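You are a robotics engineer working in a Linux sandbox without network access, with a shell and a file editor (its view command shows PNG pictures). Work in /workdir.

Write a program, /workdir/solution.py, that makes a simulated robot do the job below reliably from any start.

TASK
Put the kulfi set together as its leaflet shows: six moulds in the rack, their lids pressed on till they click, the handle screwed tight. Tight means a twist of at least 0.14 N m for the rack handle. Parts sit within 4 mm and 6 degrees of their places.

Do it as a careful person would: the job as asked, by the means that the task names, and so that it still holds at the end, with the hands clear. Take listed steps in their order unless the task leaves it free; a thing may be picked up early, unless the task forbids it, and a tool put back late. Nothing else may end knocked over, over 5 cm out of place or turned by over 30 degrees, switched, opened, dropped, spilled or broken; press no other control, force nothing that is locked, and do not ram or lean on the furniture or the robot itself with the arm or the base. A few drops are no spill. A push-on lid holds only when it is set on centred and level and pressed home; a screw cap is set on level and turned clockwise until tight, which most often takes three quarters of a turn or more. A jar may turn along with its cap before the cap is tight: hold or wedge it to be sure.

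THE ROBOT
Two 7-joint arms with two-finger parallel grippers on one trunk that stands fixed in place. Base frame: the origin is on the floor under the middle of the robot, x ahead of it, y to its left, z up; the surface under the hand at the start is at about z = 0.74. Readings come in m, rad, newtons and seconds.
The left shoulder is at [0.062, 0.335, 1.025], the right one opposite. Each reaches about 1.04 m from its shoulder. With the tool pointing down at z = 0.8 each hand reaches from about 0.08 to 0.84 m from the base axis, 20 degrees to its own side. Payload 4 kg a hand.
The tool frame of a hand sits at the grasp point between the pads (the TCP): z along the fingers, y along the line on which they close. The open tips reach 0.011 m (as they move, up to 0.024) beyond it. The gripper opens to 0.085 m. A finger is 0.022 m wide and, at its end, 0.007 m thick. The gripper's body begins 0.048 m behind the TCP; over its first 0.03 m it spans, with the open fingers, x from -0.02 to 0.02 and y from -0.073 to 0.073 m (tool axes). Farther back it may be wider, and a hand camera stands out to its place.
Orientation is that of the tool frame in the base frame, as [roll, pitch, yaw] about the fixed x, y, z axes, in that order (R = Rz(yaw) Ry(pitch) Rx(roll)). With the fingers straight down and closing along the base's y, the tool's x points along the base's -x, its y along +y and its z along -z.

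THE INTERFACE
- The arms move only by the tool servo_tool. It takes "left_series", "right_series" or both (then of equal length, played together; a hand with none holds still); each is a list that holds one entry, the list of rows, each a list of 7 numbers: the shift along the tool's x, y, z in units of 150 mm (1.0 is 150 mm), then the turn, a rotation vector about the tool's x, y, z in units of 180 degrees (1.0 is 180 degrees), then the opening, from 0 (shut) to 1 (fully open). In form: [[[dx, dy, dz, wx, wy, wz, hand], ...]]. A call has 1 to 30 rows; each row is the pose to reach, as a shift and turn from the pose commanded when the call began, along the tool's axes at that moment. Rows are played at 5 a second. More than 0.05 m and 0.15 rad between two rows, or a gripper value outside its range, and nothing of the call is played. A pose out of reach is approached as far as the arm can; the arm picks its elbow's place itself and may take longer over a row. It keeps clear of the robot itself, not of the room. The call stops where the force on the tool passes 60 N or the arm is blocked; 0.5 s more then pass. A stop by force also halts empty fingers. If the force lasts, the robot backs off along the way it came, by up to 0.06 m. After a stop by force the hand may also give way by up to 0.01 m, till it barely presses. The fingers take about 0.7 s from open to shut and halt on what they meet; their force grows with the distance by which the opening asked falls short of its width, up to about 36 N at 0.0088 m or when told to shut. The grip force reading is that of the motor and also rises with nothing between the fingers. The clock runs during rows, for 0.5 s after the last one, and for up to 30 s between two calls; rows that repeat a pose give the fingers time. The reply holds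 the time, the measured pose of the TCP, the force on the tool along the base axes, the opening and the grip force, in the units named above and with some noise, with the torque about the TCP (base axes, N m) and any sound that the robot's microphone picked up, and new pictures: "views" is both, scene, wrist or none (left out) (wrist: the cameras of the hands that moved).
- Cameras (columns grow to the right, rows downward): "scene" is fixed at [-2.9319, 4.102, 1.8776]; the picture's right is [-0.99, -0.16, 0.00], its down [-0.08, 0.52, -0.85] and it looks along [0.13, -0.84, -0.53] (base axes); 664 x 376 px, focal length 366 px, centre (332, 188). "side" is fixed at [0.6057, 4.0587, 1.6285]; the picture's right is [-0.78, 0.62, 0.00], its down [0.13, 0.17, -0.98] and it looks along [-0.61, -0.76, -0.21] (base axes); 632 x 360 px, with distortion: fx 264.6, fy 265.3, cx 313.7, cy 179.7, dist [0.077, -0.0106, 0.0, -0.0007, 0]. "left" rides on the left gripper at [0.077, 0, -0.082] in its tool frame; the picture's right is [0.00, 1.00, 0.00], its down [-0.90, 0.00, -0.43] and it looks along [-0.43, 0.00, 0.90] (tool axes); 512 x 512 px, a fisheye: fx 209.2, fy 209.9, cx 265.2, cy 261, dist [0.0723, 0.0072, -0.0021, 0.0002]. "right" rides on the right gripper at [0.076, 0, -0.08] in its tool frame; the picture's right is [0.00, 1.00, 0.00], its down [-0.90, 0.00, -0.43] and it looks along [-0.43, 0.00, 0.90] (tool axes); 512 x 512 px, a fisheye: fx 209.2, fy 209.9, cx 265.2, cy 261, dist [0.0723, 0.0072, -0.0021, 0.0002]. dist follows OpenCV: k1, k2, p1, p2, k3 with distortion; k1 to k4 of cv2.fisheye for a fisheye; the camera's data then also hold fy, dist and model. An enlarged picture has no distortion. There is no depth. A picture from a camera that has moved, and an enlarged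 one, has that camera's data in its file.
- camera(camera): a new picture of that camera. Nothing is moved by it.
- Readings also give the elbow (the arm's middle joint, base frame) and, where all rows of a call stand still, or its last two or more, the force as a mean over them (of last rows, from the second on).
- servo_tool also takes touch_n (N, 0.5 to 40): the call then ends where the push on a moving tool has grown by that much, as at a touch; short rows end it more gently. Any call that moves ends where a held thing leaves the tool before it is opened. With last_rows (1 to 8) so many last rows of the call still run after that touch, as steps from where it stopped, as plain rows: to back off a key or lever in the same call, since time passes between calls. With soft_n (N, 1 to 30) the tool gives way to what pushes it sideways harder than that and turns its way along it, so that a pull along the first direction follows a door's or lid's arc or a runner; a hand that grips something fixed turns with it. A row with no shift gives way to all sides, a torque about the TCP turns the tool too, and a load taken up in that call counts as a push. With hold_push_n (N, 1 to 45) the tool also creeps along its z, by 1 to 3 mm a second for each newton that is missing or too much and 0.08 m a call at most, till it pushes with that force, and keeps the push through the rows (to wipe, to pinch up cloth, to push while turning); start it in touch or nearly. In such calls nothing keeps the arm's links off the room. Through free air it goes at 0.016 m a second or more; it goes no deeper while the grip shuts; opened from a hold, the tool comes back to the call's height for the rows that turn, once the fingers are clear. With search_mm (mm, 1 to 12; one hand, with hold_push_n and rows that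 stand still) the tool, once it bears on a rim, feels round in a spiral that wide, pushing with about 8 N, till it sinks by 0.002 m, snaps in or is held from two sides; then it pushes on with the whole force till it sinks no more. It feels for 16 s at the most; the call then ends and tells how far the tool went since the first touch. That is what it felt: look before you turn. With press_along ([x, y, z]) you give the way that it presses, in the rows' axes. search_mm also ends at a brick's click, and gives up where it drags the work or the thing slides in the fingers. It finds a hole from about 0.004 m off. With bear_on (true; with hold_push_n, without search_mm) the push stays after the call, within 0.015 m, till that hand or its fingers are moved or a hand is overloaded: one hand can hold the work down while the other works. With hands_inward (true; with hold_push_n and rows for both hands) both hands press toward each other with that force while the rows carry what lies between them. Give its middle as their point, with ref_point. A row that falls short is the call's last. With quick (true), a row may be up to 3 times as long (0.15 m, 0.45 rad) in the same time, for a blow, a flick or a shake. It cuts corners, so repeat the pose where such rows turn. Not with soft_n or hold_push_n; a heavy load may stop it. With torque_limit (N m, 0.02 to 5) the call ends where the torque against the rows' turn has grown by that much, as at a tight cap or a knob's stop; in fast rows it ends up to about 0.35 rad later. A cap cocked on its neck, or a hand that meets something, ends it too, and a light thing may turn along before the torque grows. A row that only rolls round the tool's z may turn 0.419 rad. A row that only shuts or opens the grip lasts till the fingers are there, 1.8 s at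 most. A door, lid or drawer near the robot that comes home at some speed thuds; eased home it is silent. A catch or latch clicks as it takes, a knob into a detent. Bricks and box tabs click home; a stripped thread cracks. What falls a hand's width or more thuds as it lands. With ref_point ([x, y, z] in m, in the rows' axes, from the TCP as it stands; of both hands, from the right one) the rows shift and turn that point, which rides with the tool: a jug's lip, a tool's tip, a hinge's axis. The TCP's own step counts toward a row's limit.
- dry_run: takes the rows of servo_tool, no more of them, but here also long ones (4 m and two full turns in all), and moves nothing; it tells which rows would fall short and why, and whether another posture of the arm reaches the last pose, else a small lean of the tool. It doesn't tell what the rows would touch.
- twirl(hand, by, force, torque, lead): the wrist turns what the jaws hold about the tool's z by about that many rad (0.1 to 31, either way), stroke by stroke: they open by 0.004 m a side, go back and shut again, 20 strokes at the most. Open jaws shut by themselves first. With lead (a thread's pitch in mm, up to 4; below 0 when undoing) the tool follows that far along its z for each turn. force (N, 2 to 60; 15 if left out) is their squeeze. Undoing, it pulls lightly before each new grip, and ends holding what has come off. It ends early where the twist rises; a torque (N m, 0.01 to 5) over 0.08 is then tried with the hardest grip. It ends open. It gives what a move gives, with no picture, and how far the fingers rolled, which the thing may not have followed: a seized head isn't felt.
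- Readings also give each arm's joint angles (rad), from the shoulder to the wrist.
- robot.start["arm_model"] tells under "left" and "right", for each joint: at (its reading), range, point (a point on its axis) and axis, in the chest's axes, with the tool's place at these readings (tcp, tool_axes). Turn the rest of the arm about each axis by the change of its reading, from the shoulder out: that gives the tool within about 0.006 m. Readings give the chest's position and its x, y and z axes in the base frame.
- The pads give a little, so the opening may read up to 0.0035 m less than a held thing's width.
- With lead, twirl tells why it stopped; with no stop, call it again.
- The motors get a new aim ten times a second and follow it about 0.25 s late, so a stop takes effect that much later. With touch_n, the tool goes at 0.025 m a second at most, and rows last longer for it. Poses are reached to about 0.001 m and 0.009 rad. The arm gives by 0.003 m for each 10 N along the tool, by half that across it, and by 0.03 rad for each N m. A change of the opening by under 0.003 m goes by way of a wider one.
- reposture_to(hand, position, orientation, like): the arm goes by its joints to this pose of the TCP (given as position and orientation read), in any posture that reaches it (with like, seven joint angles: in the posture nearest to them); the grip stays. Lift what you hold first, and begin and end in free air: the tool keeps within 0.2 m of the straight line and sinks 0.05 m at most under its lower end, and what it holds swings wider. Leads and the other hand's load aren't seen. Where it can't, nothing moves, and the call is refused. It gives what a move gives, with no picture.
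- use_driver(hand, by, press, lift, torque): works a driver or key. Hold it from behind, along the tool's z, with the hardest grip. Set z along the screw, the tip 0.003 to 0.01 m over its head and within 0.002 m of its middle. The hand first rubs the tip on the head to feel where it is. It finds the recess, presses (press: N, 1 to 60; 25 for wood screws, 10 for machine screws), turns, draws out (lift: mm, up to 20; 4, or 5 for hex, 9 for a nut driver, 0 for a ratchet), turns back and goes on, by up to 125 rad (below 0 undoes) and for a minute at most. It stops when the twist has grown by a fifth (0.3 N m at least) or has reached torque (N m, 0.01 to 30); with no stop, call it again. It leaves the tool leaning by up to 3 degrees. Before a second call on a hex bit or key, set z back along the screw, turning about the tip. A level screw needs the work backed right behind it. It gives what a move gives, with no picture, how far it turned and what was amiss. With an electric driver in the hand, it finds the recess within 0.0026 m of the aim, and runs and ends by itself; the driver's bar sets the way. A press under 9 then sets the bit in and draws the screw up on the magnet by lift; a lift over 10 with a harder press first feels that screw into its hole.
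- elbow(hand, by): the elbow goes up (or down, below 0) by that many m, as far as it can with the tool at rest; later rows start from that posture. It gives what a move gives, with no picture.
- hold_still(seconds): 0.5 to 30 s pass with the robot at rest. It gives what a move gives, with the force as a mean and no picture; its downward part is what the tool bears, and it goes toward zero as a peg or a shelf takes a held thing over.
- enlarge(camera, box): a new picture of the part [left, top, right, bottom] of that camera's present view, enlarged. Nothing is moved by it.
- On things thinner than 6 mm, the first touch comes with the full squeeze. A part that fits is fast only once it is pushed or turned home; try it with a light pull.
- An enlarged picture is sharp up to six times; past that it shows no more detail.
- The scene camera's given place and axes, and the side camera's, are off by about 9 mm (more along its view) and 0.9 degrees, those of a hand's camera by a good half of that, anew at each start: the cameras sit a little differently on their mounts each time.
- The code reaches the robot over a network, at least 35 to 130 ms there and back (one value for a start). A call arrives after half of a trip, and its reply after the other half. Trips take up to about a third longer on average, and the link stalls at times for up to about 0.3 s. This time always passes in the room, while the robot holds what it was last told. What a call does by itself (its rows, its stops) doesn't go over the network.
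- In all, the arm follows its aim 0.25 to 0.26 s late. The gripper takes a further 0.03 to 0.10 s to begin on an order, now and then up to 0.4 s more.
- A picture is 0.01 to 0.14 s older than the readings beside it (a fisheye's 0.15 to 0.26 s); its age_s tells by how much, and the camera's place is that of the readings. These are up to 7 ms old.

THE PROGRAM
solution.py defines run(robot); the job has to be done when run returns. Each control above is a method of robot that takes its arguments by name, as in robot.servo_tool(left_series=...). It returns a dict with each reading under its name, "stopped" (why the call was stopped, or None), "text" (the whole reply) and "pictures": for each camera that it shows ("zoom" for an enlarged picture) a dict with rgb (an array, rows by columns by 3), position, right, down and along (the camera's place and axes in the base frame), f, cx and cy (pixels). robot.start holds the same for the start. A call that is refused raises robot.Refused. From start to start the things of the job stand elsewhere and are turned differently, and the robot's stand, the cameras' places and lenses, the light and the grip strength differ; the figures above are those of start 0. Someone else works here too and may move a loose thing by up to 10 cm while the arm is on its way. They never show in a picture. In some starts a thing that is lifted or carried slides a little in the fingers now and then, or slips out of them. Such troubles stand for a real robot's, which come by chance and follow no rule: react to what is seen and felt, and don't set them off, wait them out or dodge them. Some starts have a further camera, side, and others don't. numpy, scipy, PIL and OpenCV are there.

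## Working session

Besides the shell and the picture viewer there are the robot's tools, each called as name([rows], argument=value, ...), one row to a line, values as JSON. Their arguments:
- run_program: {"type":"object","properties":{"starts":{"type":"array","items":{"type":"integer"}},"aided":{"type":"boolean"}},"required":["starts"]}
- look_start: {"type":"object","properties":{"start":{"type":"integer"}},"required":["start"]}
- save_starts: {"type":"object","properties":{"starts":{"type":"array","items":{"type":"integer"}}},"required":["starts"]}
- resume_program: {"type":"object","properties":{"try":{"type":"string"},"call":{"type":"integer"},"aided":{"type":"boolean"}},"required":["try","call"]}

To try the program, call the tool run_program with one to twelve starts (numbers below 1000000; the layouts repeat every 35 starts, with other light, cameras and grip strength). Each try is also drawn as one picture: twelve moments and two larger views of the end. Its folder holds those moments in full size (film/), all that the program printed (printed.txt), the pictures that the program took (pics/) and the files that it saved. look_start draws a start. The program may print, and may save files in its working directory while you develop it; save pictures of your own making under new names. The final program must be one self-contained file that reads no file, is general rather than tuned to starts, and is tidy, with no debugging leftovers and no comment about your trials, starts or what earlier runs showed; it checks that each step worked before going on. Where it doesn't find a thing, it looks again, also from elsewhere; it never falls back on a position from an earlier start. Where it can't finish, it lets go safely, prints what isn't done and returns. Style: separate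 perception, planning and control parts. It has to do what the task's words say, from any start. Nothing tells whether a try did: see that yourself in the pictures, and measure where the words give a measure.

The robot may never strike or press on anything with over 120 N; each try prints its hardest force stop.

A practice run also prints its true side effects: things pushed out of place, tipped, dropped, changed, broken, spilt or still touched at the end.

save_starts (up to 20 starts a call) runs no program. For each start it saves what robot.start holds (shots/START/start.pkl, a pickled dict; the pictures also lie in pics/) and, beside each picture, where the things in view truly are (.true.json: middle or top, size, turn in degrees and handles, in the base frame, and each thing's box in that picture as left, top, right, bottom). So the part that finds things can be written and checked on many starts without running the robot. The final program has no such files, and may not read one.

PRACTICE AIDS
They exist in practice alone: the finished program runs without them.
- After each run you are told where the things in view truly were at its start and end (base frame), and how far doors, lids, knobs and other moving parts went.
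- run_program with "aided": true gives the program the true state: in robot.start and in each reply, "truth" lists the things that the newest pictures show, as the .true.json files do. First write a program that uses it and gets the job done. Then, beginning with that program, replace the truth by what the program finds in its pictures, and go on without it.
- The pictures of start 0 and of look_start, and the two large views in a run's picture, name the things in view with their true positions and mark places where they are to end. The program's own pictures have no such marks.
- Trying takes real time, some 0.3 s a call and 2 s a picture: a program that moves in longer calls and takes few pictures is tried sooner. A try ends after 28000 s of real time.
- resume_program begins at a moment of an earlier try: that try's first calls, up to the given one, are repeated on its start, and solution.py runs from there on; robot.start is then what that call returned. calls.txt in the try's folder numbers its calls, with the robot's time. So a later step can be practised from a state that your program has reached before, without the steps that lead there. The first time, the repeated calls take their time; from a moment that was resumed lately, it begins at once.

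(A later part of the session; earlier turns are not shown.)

View /workdir/runs/034_start34/film.png

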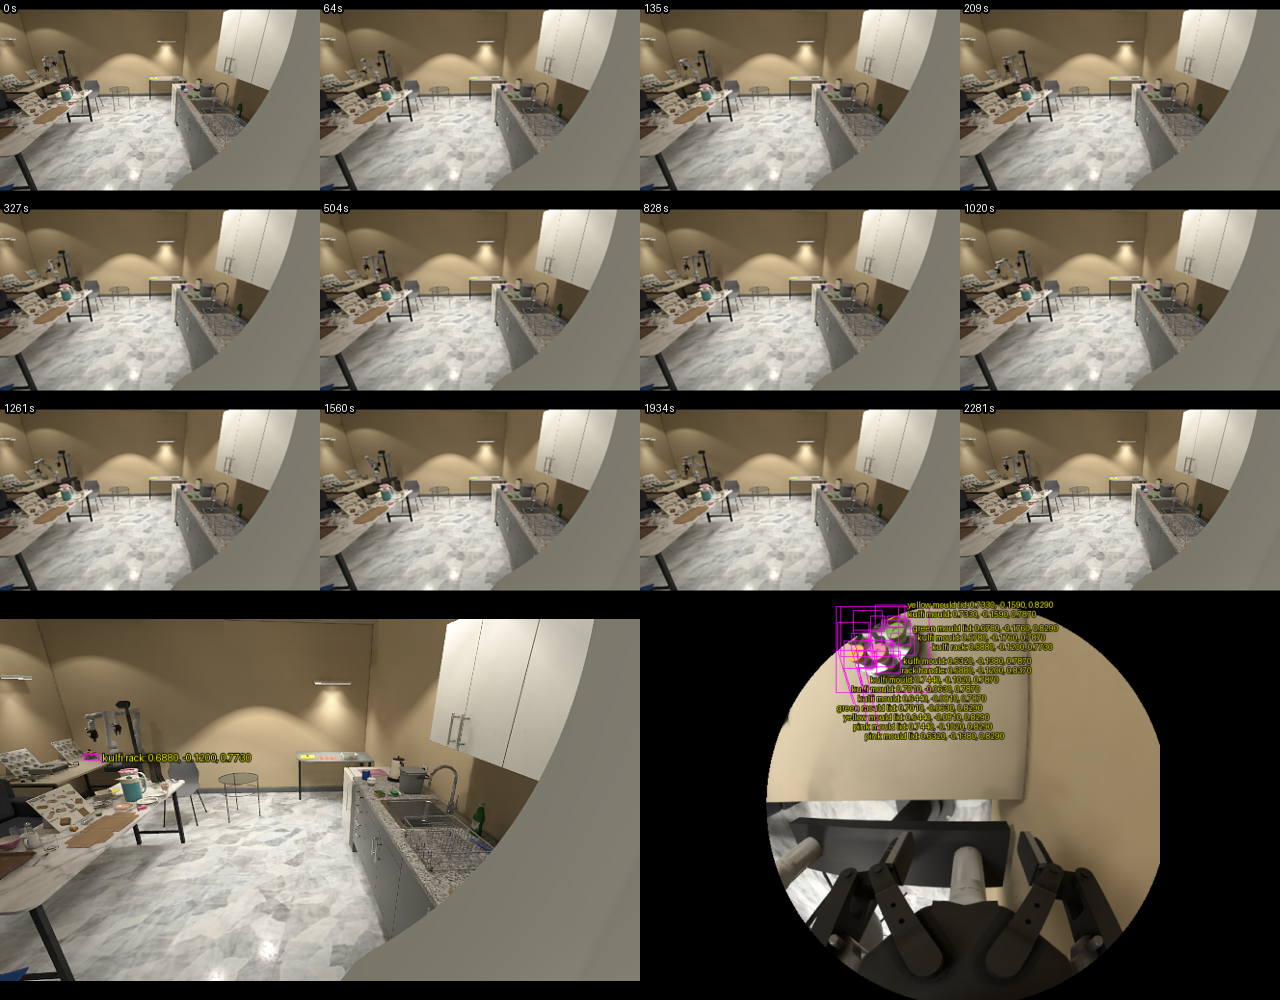

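```bash
cd /workdir && wc -l src/*.py && cat src/50_job.py
```

```text
    17 src/00_head.py
   253 src/10_shapes.py
   222 src/20_view.py
   475 src/25_find.py
   506 src/30_plan.py
   126 src/40_arm.py
   555 src/50_job.py
  2154 total
PARKED = {"right": np.array([0, -0.15, 0, 1.9, 0, 1.3, 0]), "left": np.array([0.3, -0.15, 0, 1.9, 0, 1.3, 0])}
SURVEY_SPOTS = {"right": [(0.44, -0.36), (0.76, -0.36), (0.76, -0.12)],
                "left": [(0.44, -0.12), (0.42, 0.12), (0.74, 0.12)]}
FURTHER_SPOTS = {"right": [(0.28, -0.36), (0.6, -0.25), (0.9, -0.42)],
                 "left": [(0.28, -0.03), (0.35, 0.3), (0.62, 0.3), (0.88, 0.18), (0.6, 0.0)]}


class Robot:
    """The two arms and what they know of the scene: getting about and looking."""

    def __init__(self, robot):
        self.arms = [Arm(robot, hand) for hand in HANDS]
        self.scene = Scene()
        self.calibrated = set()
        self.setbacks = 0       # mishaps in the present step; the more there were, the more the plans are varied
        self.alarmed = False    # whether a thing near the hand's way was found moved since the last grip
        self.random = np.random.default_rng(0)

    # ------------------------------------------------------------ getting about

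    def other(self, arm):
        return self.arms[1 - self.arms.index(arm)]

    def whim(self):
        return 0.5 * min(self.setbacks, 4) * self.random.random()

    def planner(self, arm, width=None, load=None, without=None, give=0.0, alone=True):
        """A planner for the arm; alone, it takes the other arm to be parked."""
        other = self.other(arm)
        balls = other.kinematics.envelope(PARKED[other.hand] if alone else other.posture, other.width)
        return Planner(arm.kinematics, arm.posture, Space(self.scene, balls, without, give),
                       arm.width if width is None else width, load or arm.load, self.whim)

    def rise(self, arm):
        """Lifts the hand above all things, and lets go of what it isn't meant to carry."""
        if arm.load is None and arm.opening == 0:
            arm.set_fingers(arm.width + 0.009)
        above = self.planner(arm).raised(arm.tool)
        if above.p[2] > arm.tool.p[2] + 0.01:
            arm.glide(above)

    def travel(self, arm, posture):
        self.rise(arm)
        route = self.planner(arm, alone=False).route(posture, self.random)
        if route is None:
            raise Mishap(f"the {arm.hand} arm has no free way")
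        for leg in route:
            arm.swing(leg)

    def park(self, arm):
        if np.abs(arm.posture - PARKED[arm.hand]).max() > 0.1:
            self.travel(arm, PARKED[arm.hand])

    def go(self, arm, approach, alone=True):
        """Brings the arm to the approach's lookout; alone, with the other arm out of its way."""
        if approach is None:
            raise Mishap(f"the {arm.hand} arm can't get where it is needed")
        if alone:
            self.park(self.other(arm))
        self.travel(arm, approach.posture)
        arm.call("hold_still", seconds=0.5)

    def descend(self, arm, planner, approach, offset):
        """Brings the tool to that offset from the approach's goal, provided that the way on to the goal is free."""
        above = approach.goal.shifted(offset)
        if not planner.can_follow(arm.posture, [approach.hover, above, approach.goal]):
            raise Mishap(f"the way down isn't free for the {arm.hand} hand")
        if arm.tool.angle_to(approach.hover) > 0.1:
            arm.glide(approach.hover)
        arm.reach(above)

    def ascend(self, arm, approach):
        """Takes the tool up, first the way that leads between the fingers, and back to the approach's lookout."""
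        arm.glide(arm.tool.shifted(0.035 * upward(arm.tool.R[:, 1])))
        arm.glide(approach.hover)
        if arm.tool.angle_to(approach.lookout) > 0.1:
            arm.glide(approach.lookout)

    # ------------------------------------------------------------ looking

    def overview(self, spots):
        """Whole pictures from above these spots of the table; after a mishap, from a little beside them."""
        views, stray = [], 0.04 * (self.setbacks > 0)
        for arm in sorted(self.arms, key=lambda arm: -np.abs(arm.posture - PARKED[arm.hand]).max()):
            for spot in self.random.uniform(np.subtract(spots[arm.hand], stray), np.add(spots[arm.hand], stray)):
                approach = self.planner(arm).best(viewpoints(np.array([*spot, TABLE]), 0.31, slant_cost=8))
                if approach:
                    self.go(arm, approach)
                    views.append(arm.look())
        return views

    def look_round_rack(self, arm, distance, radius):
        """Views of what lies within that radius of the rack's middle, from several sides."""
        middle, views = self.scene.rack.plate.along(PLATE_HEIGHT), []
        for approach in varied_approaches(self.planner(arm), middle, distance, 4):
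            self.go(arm, approach)
            views.append(arm.look(middle, radius))
        return views

    def locate_rack(self, views):
        rack = find_rack(views, self.scene.rack or Rack(standing("rack", 0, 0, np.pi / 2)))
        self.scene.rack = rack or self.scene.rack
        return rack is not None

    def calibrate(self):
        """Measures how each hand's camera sits on its mount, from several views of the bare rack."""
        views = [arm.first_view for arm in self.arms]
        self.scene.wall = self.scene.wall or find_wall(views)
        if (self.setbacks or not self.locate_rack(views)) and not self.locate_rack(self.overview(SURVEY_SPOTS)):
            raise Mishap("the rack isn't to be seen")
        for arm in [arm for arm in self.arms if arm not in self.calibrated]:
            mount, plate, support = calibrate(self.look_round_rack(arm, 0.23, 0.115), self.scene.rack.plate)
            print("   mount", arm.hand, mount * 1000, plate.pose.p, support)  # dev
            if support < 0.5:
                raise Mishap(f"the {arm.hand} camera's views of the rack don't agree")
            arm.mount, self.scene.rack = mount, Rack(plate)
            self.calibrated.add(arm)

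    def survey(self):
        """Finds all things anew."""
        scene, views = self.scene, self.overview(SURVEY_SPOTS)
        scene.wall = find_wall(views) or scene.wall or NEAREST_WALL
        scene.leaflet = find_leaflet(views) or scene.leaflet
        if not self.locate_rack(views):
            raise Mishap("the rack isn't to be seen")
        if self.setbacks:
            self.inspect_rack()
        loads = [arm.load for arm in self.arms if arm.load]
        wanted = missing(replace(scene, loose=[]), loads)
        found = find_on_table(views, scene, wanted)
        if missing(replace(scene, loose=likeliest(found, scene, wanted)[1]), loads) or self.setbacks > 2:
            print("   further")  # dev
            views += self.overview(FURTHER_SPOTS)
            found = find_on_table(views, scene, wanted)
        certain = replace(scene, loose=likeliest(found, scene, wanted)[1])
        if self.setbacks and missing(certain, loads):
            print("   round the rack", missing(certain, loads))  # dev
            found += find_on_rack(self.look_round_rack(self.free_arm(), 0.28, 0.14), certain, missing(certain, loads))
        scene.loose, _ = likeliest(found, scene, wanted)
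        scene.clutter = find_clutter(views, scene)
        print("   survey", scene.wall, scene.rack.plate.pose.p, [(p.name, p.middle.round(3).tolist()) for p in scene.loose], len(scene.clutter))  # dev

    def free_arm(self):
        """An arm with an empty hand, opened for a clear view; if both are empty, the one that is out."""
        arm = min(self.arms, key=lambda arm: (arm.load is not None, -np.abs(arm.posture - PARKED[arm.hand]).max()))
        self.rise(arm)
        arm.set_fingers(1)
        return arm

    def inspect_rack(self):
        """Looks down on the rack to see what it holds. Returns the view."""
        arm = self.free_arm()
        self.go(arm, self.planner(arm).best(viewpoints(self.scene.rack.plate.along(LID_SEAT), 0.25, slant_cost=8)))
        view = self.measure_rack(arm)
        self.scene.rack = read_rack(view, self.scene.rack)
        return view

    def check_surroundings(self, arm, spot):
        """Makes sure that no thing of the set near the spot has been moved since the survey."""
        moved = None if self.alarmed else first_moved(arm.look(), self.scene, spot)
        if moved:
            self.alarmed = True
            self.scene.doubted.append(moved)
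            raise Mishap(f"the {moved.name} is no longer where it was")

    def measure_loose(self, arm, part):
        """A loose part as a close look shows it."""
        self.check_surroundings(arm, part.middle)
        covers = [other for other in self.scene.parts() if other is not part]
        seen, support = seek_nearby(arm.look(part.middle, 0.06), part, covers)
        print("   part", round(support, 2), ((seen.middle - part.middle) * 1000).round(1))  # dev
        if support < SEEN:
            raise Mishap(f"the {part.name} is no longer where it was")
        self.scene.loose[self.scene.loose.index(part)] = seen
        return seen

    def measure_rack(self, arm, reach=0.004):
        view = arm.look(self.scene.rack.plate.along(0.07), 0.11)
        rack, support = refit_rack([view], self.scene.rack, reach)
        print("   rack", round(support, 2), ((rack.plate.pose.p - self.scene.rack.plate.pose.p) * 1000).round(1), np.degrees(rack.plate.pose.angle_to(self.scene.rack.plate.pose)).round(1))  # dev
        if support < SEEN:
            raise Mishap("the rack is no longer where it was")
        self.scene.rack = rack
        return view

    def measure_seat(self, arm, kind, hole):
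        """The mould or lid in a hole, or the handle on its stud, as it really sits."""
        top = self.scene.rack.seat("handle" if hole is None else "mould", hole).along(MOULD_LENGTH)
        view = arm.look(top, 0.05 if hole is None else 0.035)
        part, support = refit_seat(view, self.scene.rack, kind, hole)
        print("   seat", kind, hole, round(support, 2), ((part.along(0.08 if kind == "mould" else 0) - self.scene.rack.seat(kind, hole).along(0.08 if kind == "mould" else 0)) * 1000).round(1))  # dev
        if support < SEEN:
            raise Mishap(f"no {kind} is to be seen in its place")
        return part

    def measure_load(self, arm):
        arm.load = refit_load(arm.look(arm.held().middle, 0.03 if arm.load.kind == "lid" else 0.05))


FREE_TWIST, TIGHT, TWIST = 0.08, 0.15, 0.23    # in N m: the most a free thread needs; what will do; what is aimed at
PATIENCE = 8    # so many mishaps in one step end the job


class Job(Robot):
    """The steps of the leaflet."""

    def __init__(self, robot):
        super().__init__(robot)
        self.clicked = set()    # the holes whose lids have been pressed home
        self.placings = 0       # how often it was tried to place the present load
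        self.twists = [0.0]     # what was felt as the handle was turned
        self.approved = False   # whether the finished set has passed a last look
        self.fewest = np.inf    # the fewest steps that were ever left to do

    # ------------------------------------------------------------ fetching

    def plan_place(self, arm, load, grasp):
        goals, rim = place_goals(load, places_for(self.scene.rack, load)), self.scene.rack.plate.pieces(24)[0]
        return self.planner(arm, grasp.ajar, load).best(goals, grasp.stand_off, watched=rim)

    def cheapest(self, options):
        """The best of some options, which come as (arm, part, approach or None), or None."""
        workable = (option for option in options if option[2])
        return min(workable, key=lambda option: option[2].cost + self.whim(), default=None)

    def pick_options(self, sample, parts, grasps):
        """Ways to grip one of these parts, which are like the sample; a grip that also does for placing costs less."""
        usual = GRASPS[sample.kind]
        for arm in self.arms:
            places = {slant: self.plan_place(arm, load_at(sample, slant), usual) for slant in usual.slants}
            extra = {slant: min(place.cost, 4) if place else 5 for slant, place in places.items()}
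            for part, grasp in product(parts, grasps):
                grasp = replace(grasp, slants={slant: cost + extra[slant] for slant, cost in grasp.slants.items()})
                goals = pick_goals(part, grasp, 0.1 if self.scene.rack.bears(part) else 0.6)
                planner = self.planner(arm, grasp.opening(), without=part, give=grasp.give)
                yield arm, part, planner.best(goals, PICK_STAND_OFF)

    def push_options(self, parts):
        for arm, part in product(self.arms, parts):
            around, through = (self.planner(arm, PRESSING_WIDTH, without=without) for without in (None, part))
            goals = [(goal, cost, shift) for goal, cost, shift in push_goals(through.space, part)
                     if all(through.hand_gap(goal.shifted(share * shift)) > 0.002 for share in (0.5, 1, 0.25, 0.75))]
            yield arm, part, next((approach for approach in around.approaches(goals, 0.06) if through.can_follow(
                approach.posture, [approach.hover, approach.goal, approach.goal.shifted(approach.choice)])), None)

    def fetch(self, name):
        """Picks up a part of that name, first any that lies on the rack. If none can be gripped, pushes one clear."""
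        parts = [part for part in self.scene.loose if part.name == name]
        parts = [part for part in parts if self.scene.rack.bears(part)] or parts
        if not parts:
            raise Mishap(f"no {name} is to be seen")
        tiers = grasp_tiers(parts[0].kind, self.scene.rack.bears(parts[0]))
        picks = (self.cheapest(self.pick_options(parts[0], parts, grasps)) for grasps in tiers)
        option = next(filter(None, picks), None)
        action, option = (self.pick, option) if option else (self.push, self.cheapest(self.push_options(parts)))
        if option is None:
            self.scene.doubted += parts
            raise Mishap(f"no {name} is within reach")
        try:
            action(*option)
        except Mishap:
            self.scene.doubted.append(option[1])
            raise

    def pick(self, arm, part, approach):
        """Picks the part up, unless a close look shows it the other way up, which needs a new plan."""
        grasp, slant, closing = approach.choice
        print(f"{arm.hand} picks {part.name} at", part.middle.round(3), "slant", slant, "tilt", np.degrees(np.arcsin(closing[2])).round(), "cost", round(approach.cost, 2), *(("spare", grasp.height, grasp.lift, grasp.give) if grasp.play < 0.02 else ()))  # dev
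        self.rise(arm)
        arm.set_fingers(grasp.opening(closing))
        self.go(arm, approach)
        seen = self.measure_loose(arm, part)
        if seen.pose.axis @ part.pose.axis < 0:
            return
        closing = seen.pose.R @ part.pose.R.T @ closing
        goal, _ = grip_on(seen, grasp, slant, closing)
        planner = self.planner(arm, without=seen, give=grasp.give)
        self.descend(arm, planner, replace(approach, goal=goal), 0.035 * upward(closing))
        arm.reach(goal)
        arm.grip(seen, grasp)
        self.scene.loose.remove(seen)
        arm.load, self.placings, self.alarmed = seen.moved(goal.inverse()), 0, False
        if self.scene.rack.bears(seen):
            in_hole = seen.kind == "mould" and seen.pose.axis[2] > 0.7
            arm.glide(arm.tool.shifted(0.06 * (seen.pose.axis if in_hole else UP)))
            self.rise(arm)
        else:
            self.ascend(arm, approach)
        self.measure_load(arm)

    def push(self, arm, part, approach):
        """Pushes a part along with the shut fingertips and draws them back. It has to be found anew after that."""
        self.rise(arm)
        arm.set_fingers(PRESSING_WIDTH)
        self.go(arm, approach)
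        self.measure_loose(arm, part)
        self.descend(arm, self.planner(arm), approach, 0.02 * UP)
        arm.reach(approach.goal)
        print(f"{arm.hand} pushes {part.name} at", part.middle.round(3), approach.choice, arm.tool.axis)  # dev
        arm.glide(approach.goal.shifted(approach.choice), touch_n=3)
        print("   pushed", ((arm.tool.p - approach.goal.p) * 1000).round(1), arm.force)  # dev
        arm.glide(approach.goal)
        self.ascend(arm, approach)
        raise Mishap(f"the {part.name} had to be pushed into the open")

    def put_down(self, arm):
        """Lays the load on a free spot, from where it can be gripped in a better way."""
        planner = self.planner(arm, arm.grasp.ajar)
        costs = dict(resting_places(planner.space, arm.load))
        places = [(place, costs[place] + 2 * (pick.cost if pick else 10), None)
                  for _, place, pick in self.pick_options(arm.load, costs, [GRASPS[arm.load.kind]])]
        goals = [(tool.shifted(0.003 * UP), cost + 8 * abs(tool.R[2, 1]) - tool.axis[2], None)
                 for tool, cost, _ in place_goals(arm.load, places) if tool.axis[2] < -0.6]
        approach = planner.best(goals, PICK_STAND_OFF)
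        self.go(arm, approach)
        print("   put down at", approach.goal.p.round(3), round(approach.cost, 2))  # dev
        self.check_surroundings(arm, approach.goal.p)
        self.descend(arm, planner, approach, 0.02 * UP)
        arm.press(approach.goal.shifted(-0.006 * UP), 1.5)
        self.scene.loose.append(arm.load.moved(approach.goal.shifted(-0.003 * UP)))
        arm.release()
        self.ascend(arm, approach)

    # ------------------------------------------------------------ putting together

    def add(self, name):
        """Gets a part of that name one move nearer to its place."""
        arm = next((arm for arm in self.arms if arm.load), None)
        if arm is None:
            return self.fetch(name)
        self.placings += 1
        approach = arm.load.name == name and self.placings <= 3 and self.plan_place(arm, arm.load, arm.grasp)
        if approach:
            self.place(arm, approach)
        else:
            self.put_down(arm)

    def place(self, arm, approach):
        """Tries to set the load into its place on the rack. If it doesn't go in, it stays in the hand."""
        kind, hole = arm.load.kind, approach.choice
        goal = self.line_up(arm, approach)
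        if not {"mould": self.sink_mould, "lid": self.press_lid, "handle": self.find_stud}[kind](arm, goal, hole):
            print(f"The {arm.load.name} didn't go into its place.")
            return self.ascend(arm, approach)
        arm.release()
        self.ascend(arm, approach)
        if kind == "handle":
            self.measure_rack(arm, 0.01)
        self.measure_seat(arm, kind, hole)
        rack = self.scene.rack
        self.scene.rack = replace(rack, turned=0.0) if kind == "handle" else rack.filled(hole, kind)

    def line_up(self, arm, approach):
        """Brings the load just over its place on the rack, and returns the tool's goal."""
        kind, hole = arm.load.kind, approach.choice
        self.go(arm, approach)
        self.measure_rack(arm)
        place = self.scene.rack.seat(kind, hole)
        if kind == "lid":
            mouth = self.measure_seat(arm, "mould", hole).along(LID_SEAT - MOULD_SEAT)
            place = place.moved(Pose((mouth - place.pose.p) * [1, 1, 0]))
        self.measure_load(arm)
        goal = corrected(approach.goal, arm.load, place)
        self.descend(arm, self.planner(arm), replace(approach, goal=goal), DROP_IN[kind] * UP)
        return goal

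    def sink_mould(self, arm, goal, _):
        arm.glide(goal.shifted(0.014 * UP), touch_n=4)
        if arm.tool.p[2] < goal.p[2] + 0.017:
            arm.press(goal.shifted(-0.002 * UP), 2.5)
        print("   in", ((arm.tool.p - goal.p) * 1000).round(1), arm.force)  # dev
        return arm.tool.p[2] < goal.p[2] + 0.004

    def press_lid(self, arm, goal, hole):
        arm.reach(goal.shifted(0.012 * UP))
        if any(arm.press(goal.shifted(-0.004 * UP), force) for force in (12, 8)):
            self.clicked.add(hole)
        print("   press", hole in self.clicked, ((arm.tool.p - goal.p) * 1000).round(1), arm.force)  # dev
        return hole in self.clicked or (arm.force[2] > 3 and arm.tool.p[2] < goal.p[2] + 0.004)

    def find_stud(self, arm, goal, _):
        goal = goal.shifted(globals().get("OFFSET", 0))  # dev
        arm.reach(goal.shifted(0.008 * UP))
        arm.press(goal.shifted(-0.005 * UP), 3)
        print("   stud", ((arm.tool.p - goal.p) * 1000).round(1), arm.force)  # dev
        if 0.002 < arm.tool.p[2] - goal.p[2] < 0.007:
            arm.bear_down(3, search_mm=4)
            print("   search", ((arm.tool.p - goal.p) * 1000).round(1), arm.force)  # dev
        return -0.003 < arm.tool.p[2] - goal.p[2] < 0.002

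    def poise(self, arm, goals):
        """Brings the shut fingertips near the best of these goals on the rack. Returns an approach ending in touch."""
        self.rise(arm)
        arm.set_fingers(PRESSING_WIDTH)
        approach = self.planner(arm).best(goals, 0.06)
        self.go(arm, approach)
        before = self.scene.rack.plate.pose
        self.measure_rack(arm)
        approach = replace(approach, goal=self.scene.rack.plate.pose @ before.inverse() @ approach.goal)
        self.descend(arm, self.planner(arm), approach, 0.01 * UP)
        return replace(approach, goal=approach.goal.shifted(-PRESSING_GAP * UP))

    def press_home(self, hole):
        """Presses a lid home with the fingertips; one that was home already sits low and stays silent."""
        lid = self.scene.rack.seat("lid", hole)
        arm = min((arm for arm in self.arms if arm.load is None),
                  key=lambda arm: np.linalg.norm(lid.middle - arm.kinematics.shoulder) + 0.3 * self.whim())
        approach = self.poise(arm, press_goals(lid))
        clicked = arm.press(approach.goal.shifted(-0.01 * UP), 25)
        height = arm.tool.p[2] - approach.goal.p[2]
        print("   press home", hole, clicked, round(height * 1000, 1), arm.force)  # dev
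        arm.glide(approach.hover)
        if not clicked and abs(height) > 0.002:
            raise Mishap(f"the {lid.name} doesn't click")
        self.clicked.add(hole)

    def hold_rack(self, arm):
        """Bears down on the rack's plate, so that it can't turn. Returns the approach taken."""
        approach = self.poise(arm, holding_goals(self.scene.rack))
        arm.press(approach.goal.shifted(-0.005 * UP), 3)
        for _ in range(3):
            if not arm.bear_down(12, bear_on=True)["stopped"]:
                break
        print("   hold", arm.hand, ((arm.tool.p - approach.goal.p) * 1000).round(1), arm.force, arm.tool.axis, arm.posture.round(1))  # dev
        if arm.force[2] < 6 or abs(arm.tool.p[2] - approach.goal.p[2]) > 0.006:
            raise Mishap(f"the {arm.hand} hand doesn't bear on the rack")
        return approach

    def screw(self):
        """Screws the handle tight with one hand while the other holds the rack down."""
        arm, holder = self.arms[::-1 if self.setbacks % 3 == 2 else 1]
        hold = self.hold_rack(holder)
        self.rise(arm)
        arm.set_fingers(GRASPS["handle"].ajar)
        handle = self.scene.rack.handle
        approach = plan_stroke(self.planner(arm, without=handle, alone=False), handle)
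        self.go(arm, approach, alone=False)
        slant, closing, sweep = approach.choice
        print("   stroke", approach.choice, arm.posture.round(1))  # dev
        self.measure_rack(arm)
        approach = replace(approach, goal=grip_on(self.scene.rack.handle, GRASPS["handle"], slant, closing)[0])
        self.descend(arm, self.planner(arm, without=self.scene.rack.handle, alone=False), approach, 0.03 * UP)
        self.twists = [0.0]
        for _ in range(int(1.5 * THREAD_ANGLE / sweep)):
            start, _ = grip_on(self.scene.rack.handle, GRASPS["handle"], slant, closing)
            arm.reach(start)
            angle = self.stroke(arm, sweep)
            if self.turned_enough():
                break
            arm.play([screwed(start, self.scene.rack.handle, back) for back in spaced(angle, 0, 0.13)])
        self.ascend(arm, approach)
        self.ascend(holder, hold)
        if max(self.twists) < TIGHT:
            raise Mishap("the handle doesn't get tight")
        if self.scene.rack.turned < 0.6 * THREAD_ANGLE:
            self.twists = [0.0]
            raise Mishap("the handle binds before it is down")

    def turned_enough(self):
        """Whether the twist has reached its aim, or has stayed short of it so long that the fingers must slip."""
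        return max(self.twists) >= TWIST or sum(twist > FREE_TWIST for twist in self.twists) >= 20

    def stroke(self, arm, sweep):
        """Grips the handle, turns it by up to the sweep and lets go. Returns the angle.

        It goes slowly near the thread's end, and once the thread resists it feels the twist after each small step.
        """
        rack = self.scene.rack
        arm.grip(rack.handle, GRASPS["handle"])
        start, angle, doubts = arm.tool, 0.0, 0
        while angle < sweep - 0.05 and not self.turned_enough():
            if doubts or self.twists[-1] > FREE_TWIST:
                arm.play([screwed(start, rack.handle, angle + more) for more in (0.02, 0.04, 0.04)])
                angle, doubts = angle + 0.04, max(0, doubts - 1)
            else:
                free = THREAD_ANGLE - 3.5 - rack.turned
                steps = spaced(angle, min(sweep, free), 0.13) if free > angle + 0.3 else spaced(angle, sweep, 0.03)[:30]
                poses = [screwed(start, rack.handle, step) for step in steps]
                stopped = arm.play(poses, torque_limit=FREE_TWIST)["stopped"]
                angle, doubts = (arm.tool.angle_to(start), 3) if stopped else (steps[-1], 0)
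            self.twists.append(arm.twist_about(rack.handle))
            print("   turn", round(angle, 2), round(arm.tool.angle_to(start), 2), "left", round(THREAD_ANGLE - rack.turned - angle, 2), doubts, "twist", round(self.twists[-1], 3), arm.force) if doubts or self.twists[-1] > 0.06 else 0  # dev
        self.scene.rack = replace(rack, turned=rack.turned + angle)
        arm.set_fingers(GRASPS["handle"].ajar)
        return angle

    # ------------------------------------------------------------ the whole

    def look_over(self):
        """Checks the finished set. A lid that is off its place, since its mould leans, has to be pressed once more."""
        view = self.inspect_rack()
        self.clicked -= lids_astray(view, self.scene.rack)
        if len(self.left_to_do()) > 1:
            raise Mishap("the set isn't as the leaflet shows it")
        self.approved = True

    def left_to_do(self):
        """The steps that aren't done yet, in the leaflet's order, as (words, action)."""
        rack = self.scene.rack or Rack(None)
        self.clicked &= {hole for hole, content in enumerate(rack.holes) if content == "lid"}
        steps = [("put a mould in", partial(self.add, "mould"))] * rack.holes.count("")
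        for hole in sorted(set(range(6)) - self.clicked, key=lambda hole: (hole % 3, rack.holes[hole] != "lid")):
            name = f"{COLOURS[hole % 3]} lid"
            if rack.holes[hole] == "lid":
                steps.append((f"press a {name} home", partial(self.press_home, hole)))
            else:
                steps.append((f"put a {name} on", partial(self.add, name)))
        steps += [("put the handle on", partial(self.add, "handle"))] * (rack.handle is None)
        steps += [("screw the handle tight", self.screw)] * (rack.handle is None or max(self.twists) < TIGHT)
        return steps + [("look the set over", self.look_over)] * (not self.approved)

    def work(self):
        """Takes stock and then does what is left to do."""
        for arm in self.arms:
            self.rise(arm)
        if len(self.calibrated) < len(self.arms):
            self.calibrate()
        self.survey()
        moves = 0
        while steps := self.left_to_do():
            words, action = steps[0]
            if len(steps) < self.fewest:
                self.fewest, self.setbacks, moves = len(steps), 0, 0
            if moves > PATIENCE:
                raise Mishap(f"the tries to {words} lead nowhere")
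            action()
            moves += 1

    def leave(self):
        """Puts down what is still held and takes the hands away."""
        for arm in self.arms:
            with suppress(Mishap):
                self.rise(arm)
        for arm in self.arms:
            with suppress(Mishap):
                if arm.load:
                    self.put_down(arm)
                self.park(arm)


def run(robot):
    """Does the job. After each mishap it takes stock anew and goes on from there."""
    job = Job(robot)
    while job.left_to_do() and job.setbacks < PATIENCE:
        try:
            job.work()
        except Mishap as mishap:
            print(f"Looking again, since {mishap}.")
            job.setbacks += 1
    job.leave()
    undone = [words for words, _ in job.left_to_do()]
    if undone:
        print(f"Not done: {'; '.join(undone)}.")
    else:
        print(f"Done; the handle was tightened with {max(job.twists):.2f} N m.")
```

```bash
cd /workdir && cat src/40_arm.py; cat dev/mos.py; ls runs/034_start34/pics | grep png | tr '\n' ' '
```

```text
# ======================================================================================
# Control
# ======================================================================================

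class Mishap(Exception):
    """A step didn't go as planned."""


class Refusal(Mishap):
    """The robot refused a call, and nothing has moved."""


class Arm:
    """One arm with its readings, its camera and its load: a part, given in the tool frame and held by some grasp."""

    def __init__(self, robot, hand):
        self.robot, self.hand = robot, hand
        self.kinematics = Kinematics(robot.start["arm_model"][hand], np.array(robot.start["chest position"]))
        self.mount, self.load, self.grasp, self.opening = np.zeros(6), None, None, 1.0
        self.read(robot.start)
        self.lens = robot.start["pictures"][hand]
        self.first_view = View(self.lens, self.mount, self.tool, self.width)
        self.camera, self.table = self.tool.inverse() @ self.first_view.camera, self.first_view.table

    def read(self, reply):
        def reading(name):
            return np.array(reply[f"{self.hand}_{name}"])

        self.tool = Pose(reading("position"), Rotation.from_euler("xyz", reading("orientation")).as_matrix())
        self.posture, self.width = reading("joint angles"), float(reading("grip_width"))
        self.force, self.torque = reading("wrist_force"), reading("wrist_torque")

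    def call(self, control, **arguments):
        try:
            reply = getattr(self.robot, control)(**arguments)
        except self.robot.Refused as refusal:
            raise Refusal(f"{control} was refused: {refusal}") from None
        if f"{self.hand}_position" in reply:
            self.read(reply)
        if self.load and self.width < 0.6 * self.grasp.width:
            lost, self.load = self.load, None
            raise Mishap(f"the {lost.name} slipped out of the {self.hand} hand")
        return reply

    def play(self, poses, **options):
        """Moves the tool through these poses, five of them a second."""
        steps = [self.tool.inverse() @ pose for pose in poses]
        rows = [np.r_[step.p / 0.15, Rotation.from_matrix(step.R).as_rotvec() / np.pi, self.opening].tolist()
                for step in steps]
        return self.call("servo_tool", **{f"{self.hand}_series": [rows]}, views="none", **options)

    def glide(self, goal, step=0.025, **options):
        """Moves the tool straight to the goal and lets it come to rest."""
        count = min(29, int(max(np.linalg.norm(goal.p - self.tool.p) / step, self.tool.angle_to(goal) / 0.12)) + 1)
        return self.play([self.tool.toward(goal, k / count) for k in [*range(1, count + 1), count]], **options)

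    def reach(self, goal):
        """Glides to a goal that should be free."""
        if self.glide(goal, touch_n=7)["stopped"] and np.linalg.norm(goal.p - self.tool.p) > 0.002:
            raise Mishap(f"the {self.hand} hand met something on its way")

    def press(self, goal, force):
        """Moves slowly toward the goal till the push has grown by that force. Tells whether a snap was heard."""
        return "snap" in str(self.glide(goal, step=0.002, touch_n=force).get("heard"))

    def bear_down(self, force, **options):
        """Lets the tool creep straight down till it pushes with that force."""
        return self.play([self.tool] * 8, hold_push_n=force, press_along=(-UP @ self.tool.R).tolist(), **options)

    def twist_about(self, part):
        """The mean torque with which an upright part resists being turned clockwise."""
        torques = []
        for _ in range(3):
            self.call("hold_still", seconds=0.5)
            torques.append(self.torque + np.cross(self.tool.p - part.pose.p, self.force))
        return float(np.mean(torques, axis=0)[2])

    def set_fingers(self, width):
        self.opening = float(min(1, width / 0.085))
        return self.play([self.tool] * 2)

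    def grip(self, part, grasp):
        """Shuts the fingers on a part and checks that it is between them."""
        self.grasp = grasp
        self.set_fingers(0)
        if abs(self.width - grasp.width) > 0.004:
            found = self.width
            self.set_fingers(grasp.opening())
            raise Mishap(f"the {self.hand} fingers shut to {found:.3f} m, which doesn't fit the {part.name}")

    def release(self):
        self.load = None
        self.set_fingers(self.grasp.ajar)

    def held(self):
        """The load, in the base frame."""
        return self.load.moved(self.tool)

    def swing(self, posture):
        """Moves the joints straight to a posture; in shorter legs if the robot finds no way."""
        pose = self.kinematics.pose(posture)
        try:
            reply = self.call("reposture_to", hand=self.hand, position=pose.p.tolist(),
                              orientation=Rotation.from_matrix(pose.R).as_euler("xyz").tolist(), like=posture.tolist())
        except Refusal:
            if np.abs(posture - self.posture).max() < 0.5:
                raise
            print("   refused", self.posture.round(2), posture.round(2))  # dev
            self.swing((self.posture + posture) / 2)
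            return self.swing(posture)
        if reply["stopped"] or np.linalg.norm(pose.p - self.tool.p) > 0.02:
            raise Mishap(f"the {self.hand} arm was stopped on its way: {reply['stopped']}")

    def look(self, target=None, radius=None):
        """A new view: the whole picture, or an enlargement of what lies within that radius of the target."""
        if target is None:
            picture = self.call("camera", camera=self.hand)["pictures"][self.hand]
        else:
            local = (self.tool @ self.camera).inverse().place(target)
            half = np.clip(self.lens["f"] * np.arctan(radius / np.linalg.norm(local)), 40, 150)
            middle = project(self.lens, local).clip(half, self.lens["rgb"].shape[0] - 1 - half)
            box = [int(edge) for edge in (*(middle - half), *(middle + half))]
            picture = self.call("enlarge", camera=self.hand, box=box)["pictures"]["zoom"]
        return View(picture, self.mount, self.tool, self.width, None if target is None else self.table, self.load)


import sys,cv2,numpy as np,glob
d=sys.argv[1]; size=int(sys.argv[2]); cols=int(sys.argv[3]); ims=[]
for n in sys.argv[4:]:
    f=glob.glob(f'{d}/pics/{int(n):03d}_*.png')[0]
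    im=cv2.resize(cv2.imread(f),(size,size),interpolation=cv2.INTER_AREA); cv2.putText(im,f.split('/')[-1],(4,16),0,0.55,(0,255,255),1,cv2.LINE_AA); ims.append(im)
ims+=[np.zeros_like(ims[0])]*(-len(ims)%cols)
cv2.imwrite('dev/a.png',np.vstack([np.hstack(ims[i:i+cols]) for i in range(0,len(ims),cols)]))
000_left.png 000_right.png 000_scene.png 005_zoom.png 009_zoom.png 013_zoom.png 017_zoom.png 022_zoom.png 026_zoom.png 031_zoom.png 036_zoom.png 040_left.png 044_left.png 047_left.png 052_right.png 056_right.png 059_right.png 066_left.png 067_zoom.png 074_zoom.png 079_zoom.png 080_zoom.png 091_zoom.png 098_right.png 099_zoom.png 1001_zoom.png 1004_zoom.png 1005_zoom.png 1006_zoom.png 1013_zoom.png 1017_right.png 1018_zoom.png 1024_zoom.png 1027_zoom.png 1028_zoom.png 1029_zoom.png 1036_zoom.png 1040_right.png 1041_zoom.png 1047_zoom.png 1050_zoom.png 1051_zoom.png 1052_zoom.png 1059_zoom.png 1063_right.png 1064_zoom.png 106_zoom.png 1071_zoom.png 1075_zoom.png 1076_zoom.png 1083_zoom.png 1084_zoom.png 1089_zoom.png 1097_zoom.png 110_zoom.png 111_zoom.png 122_zoom.png 1250_zoom.png 128_right.png 129_zoom.png 135_zoom.png 139_zoom.png 140_zoom.png 151_zoom.png 156_right.png 157_zoom.png 163_zoom.png 168_zoom.png 169_zoom.png 179_zoom.png 185_left.png 186_zoom.png 192_zoom.png 197_zoom.png 198_zoom.png 207_zoom.png 214_right.png 215_zoom.png 222_zoom.png 226_zoom.png 227_zoom.png 237_zoom.png 243_left.png 244_zoom.png 250_zoom.png 253_zoom.png 254_zoom.png 255_zoom.png 263_zoom.png 268_right.png 269_zoom.png 278_right.png 281_right.png 284_right.png 288_left.png 292_left.png 295_left.png 299_zoom.png 305_right.png 306_zoom.png 312_zoom.png 315_zoom.png 316_zoom.png 317_zoom.png 324_right.png 327_right.png 330_right.png 334_left.png 337_left.png 340_left.png 345_zoom.png 349_zoom.png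 350_zoom.png 351_zoom.png 357_right.png 361_right.png 364_right.png 368_left.png 371_left.png 374_left.png 378_zoom.png 382_left.png 385_left.png 388_left.png 391_left.png 394_left.png 398_right.png 402_right.png 405_right.png 408_zoom.png 409_zoom.png 410_zoom.png 415_right.png 418_right.png 421_right.png 426_left.png 429_left.png 432_left.png 436_zoom.png 439_left.png 442_left.png 446_left.png 449_left.png 452_left.png 457_right.png 460_right.png 463_right.png 467_right.png 476_right.png 479_right.png 482_right.png 485_right.png 490_left.png 493_left.png 496_left.png 500_zoom.png 503_left.png 506_left.png 509_left.png 513_left.png 516_left.png 520_right.png 524_right.png 527_right.png 531_zoom.png 538_zoom.png 541_zoom.png 542_zoom.png 543_zoom.png 550_zoom.png 555_left.png 556_zoom.png 562_zoom.png 566_zoom.png 567_zoom.png 568_zoom.png 576_zoom.png 581_right.png 582_zoom.png 585_right.png 588_right.png 591_right.png 595_left.png 598_left.png 602_left.png 606_zoom.png 609_left.png 612_left.png 615_left.png 618_left.png 621_left.png 625_right.png 628_right.png 631_right.png 636_right.png 637_zoom.png 640_right.png 643_right.png 646_right.png 650_left.png 653_left.png 656_left.png 660_zoom.png 664_left.png 667_left.png 670_left.png 673_left.png 676_left.png 680_right.png 683_right.png 686_right.png 690_zoom.png 693_zoom.png 697_zoom.png 700_zoom.png 704_right.png 705_zoom.png 708_right.png 711_right.png 714_right.png 718_left.png 721_left.png 725_left.png 729_zoom.png 732_left.png 735_left.png 738_left.png 741_left.png 744_left.png 748_right.png 752_right.png 755_right.png 760_zoom.png 763_zoom.png 766_zoom.png 769_zoom.png 773_right.png 774_zoom.png 777_right.png 780_right.png 783_right.png 787_left.png 790_left.png 794_left.png 798_zoom.png 801_left.png 804_left.png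 807_left.png 810_left.png 813_left.png 817_right.png 821_right.png 824_right.png 828_zoom.png 831_zoom.png 835_zoom.png 838_zoom.png 842_right.png 843_zoom.png 846_right.png 849_right.png 852_right.png 856_left.png 859_left.png 862_left.png 866_zoom.png 870_left.png 873_left.png 876_left.png 879_left.png 882_left.png 887_right.png 891_right.png 894_right.png 898_zoom.png 901_zoom.png 904_zoom.png 907_zoom.png 913_left.png 914_zoom.png 923_left.png 926_left.png 929_left.png 933_right.png 937_right.png 940_right.png 944_zoom.png 949_right.png 954_right.png 957_right.png 961_left.png 964_left.png 967_left.png 970_left.png 973_left.png 977_zoom.png 981_zoom.png 984_zoom.png 988_zoom.png 993_right.png 994_zoom.png 
```

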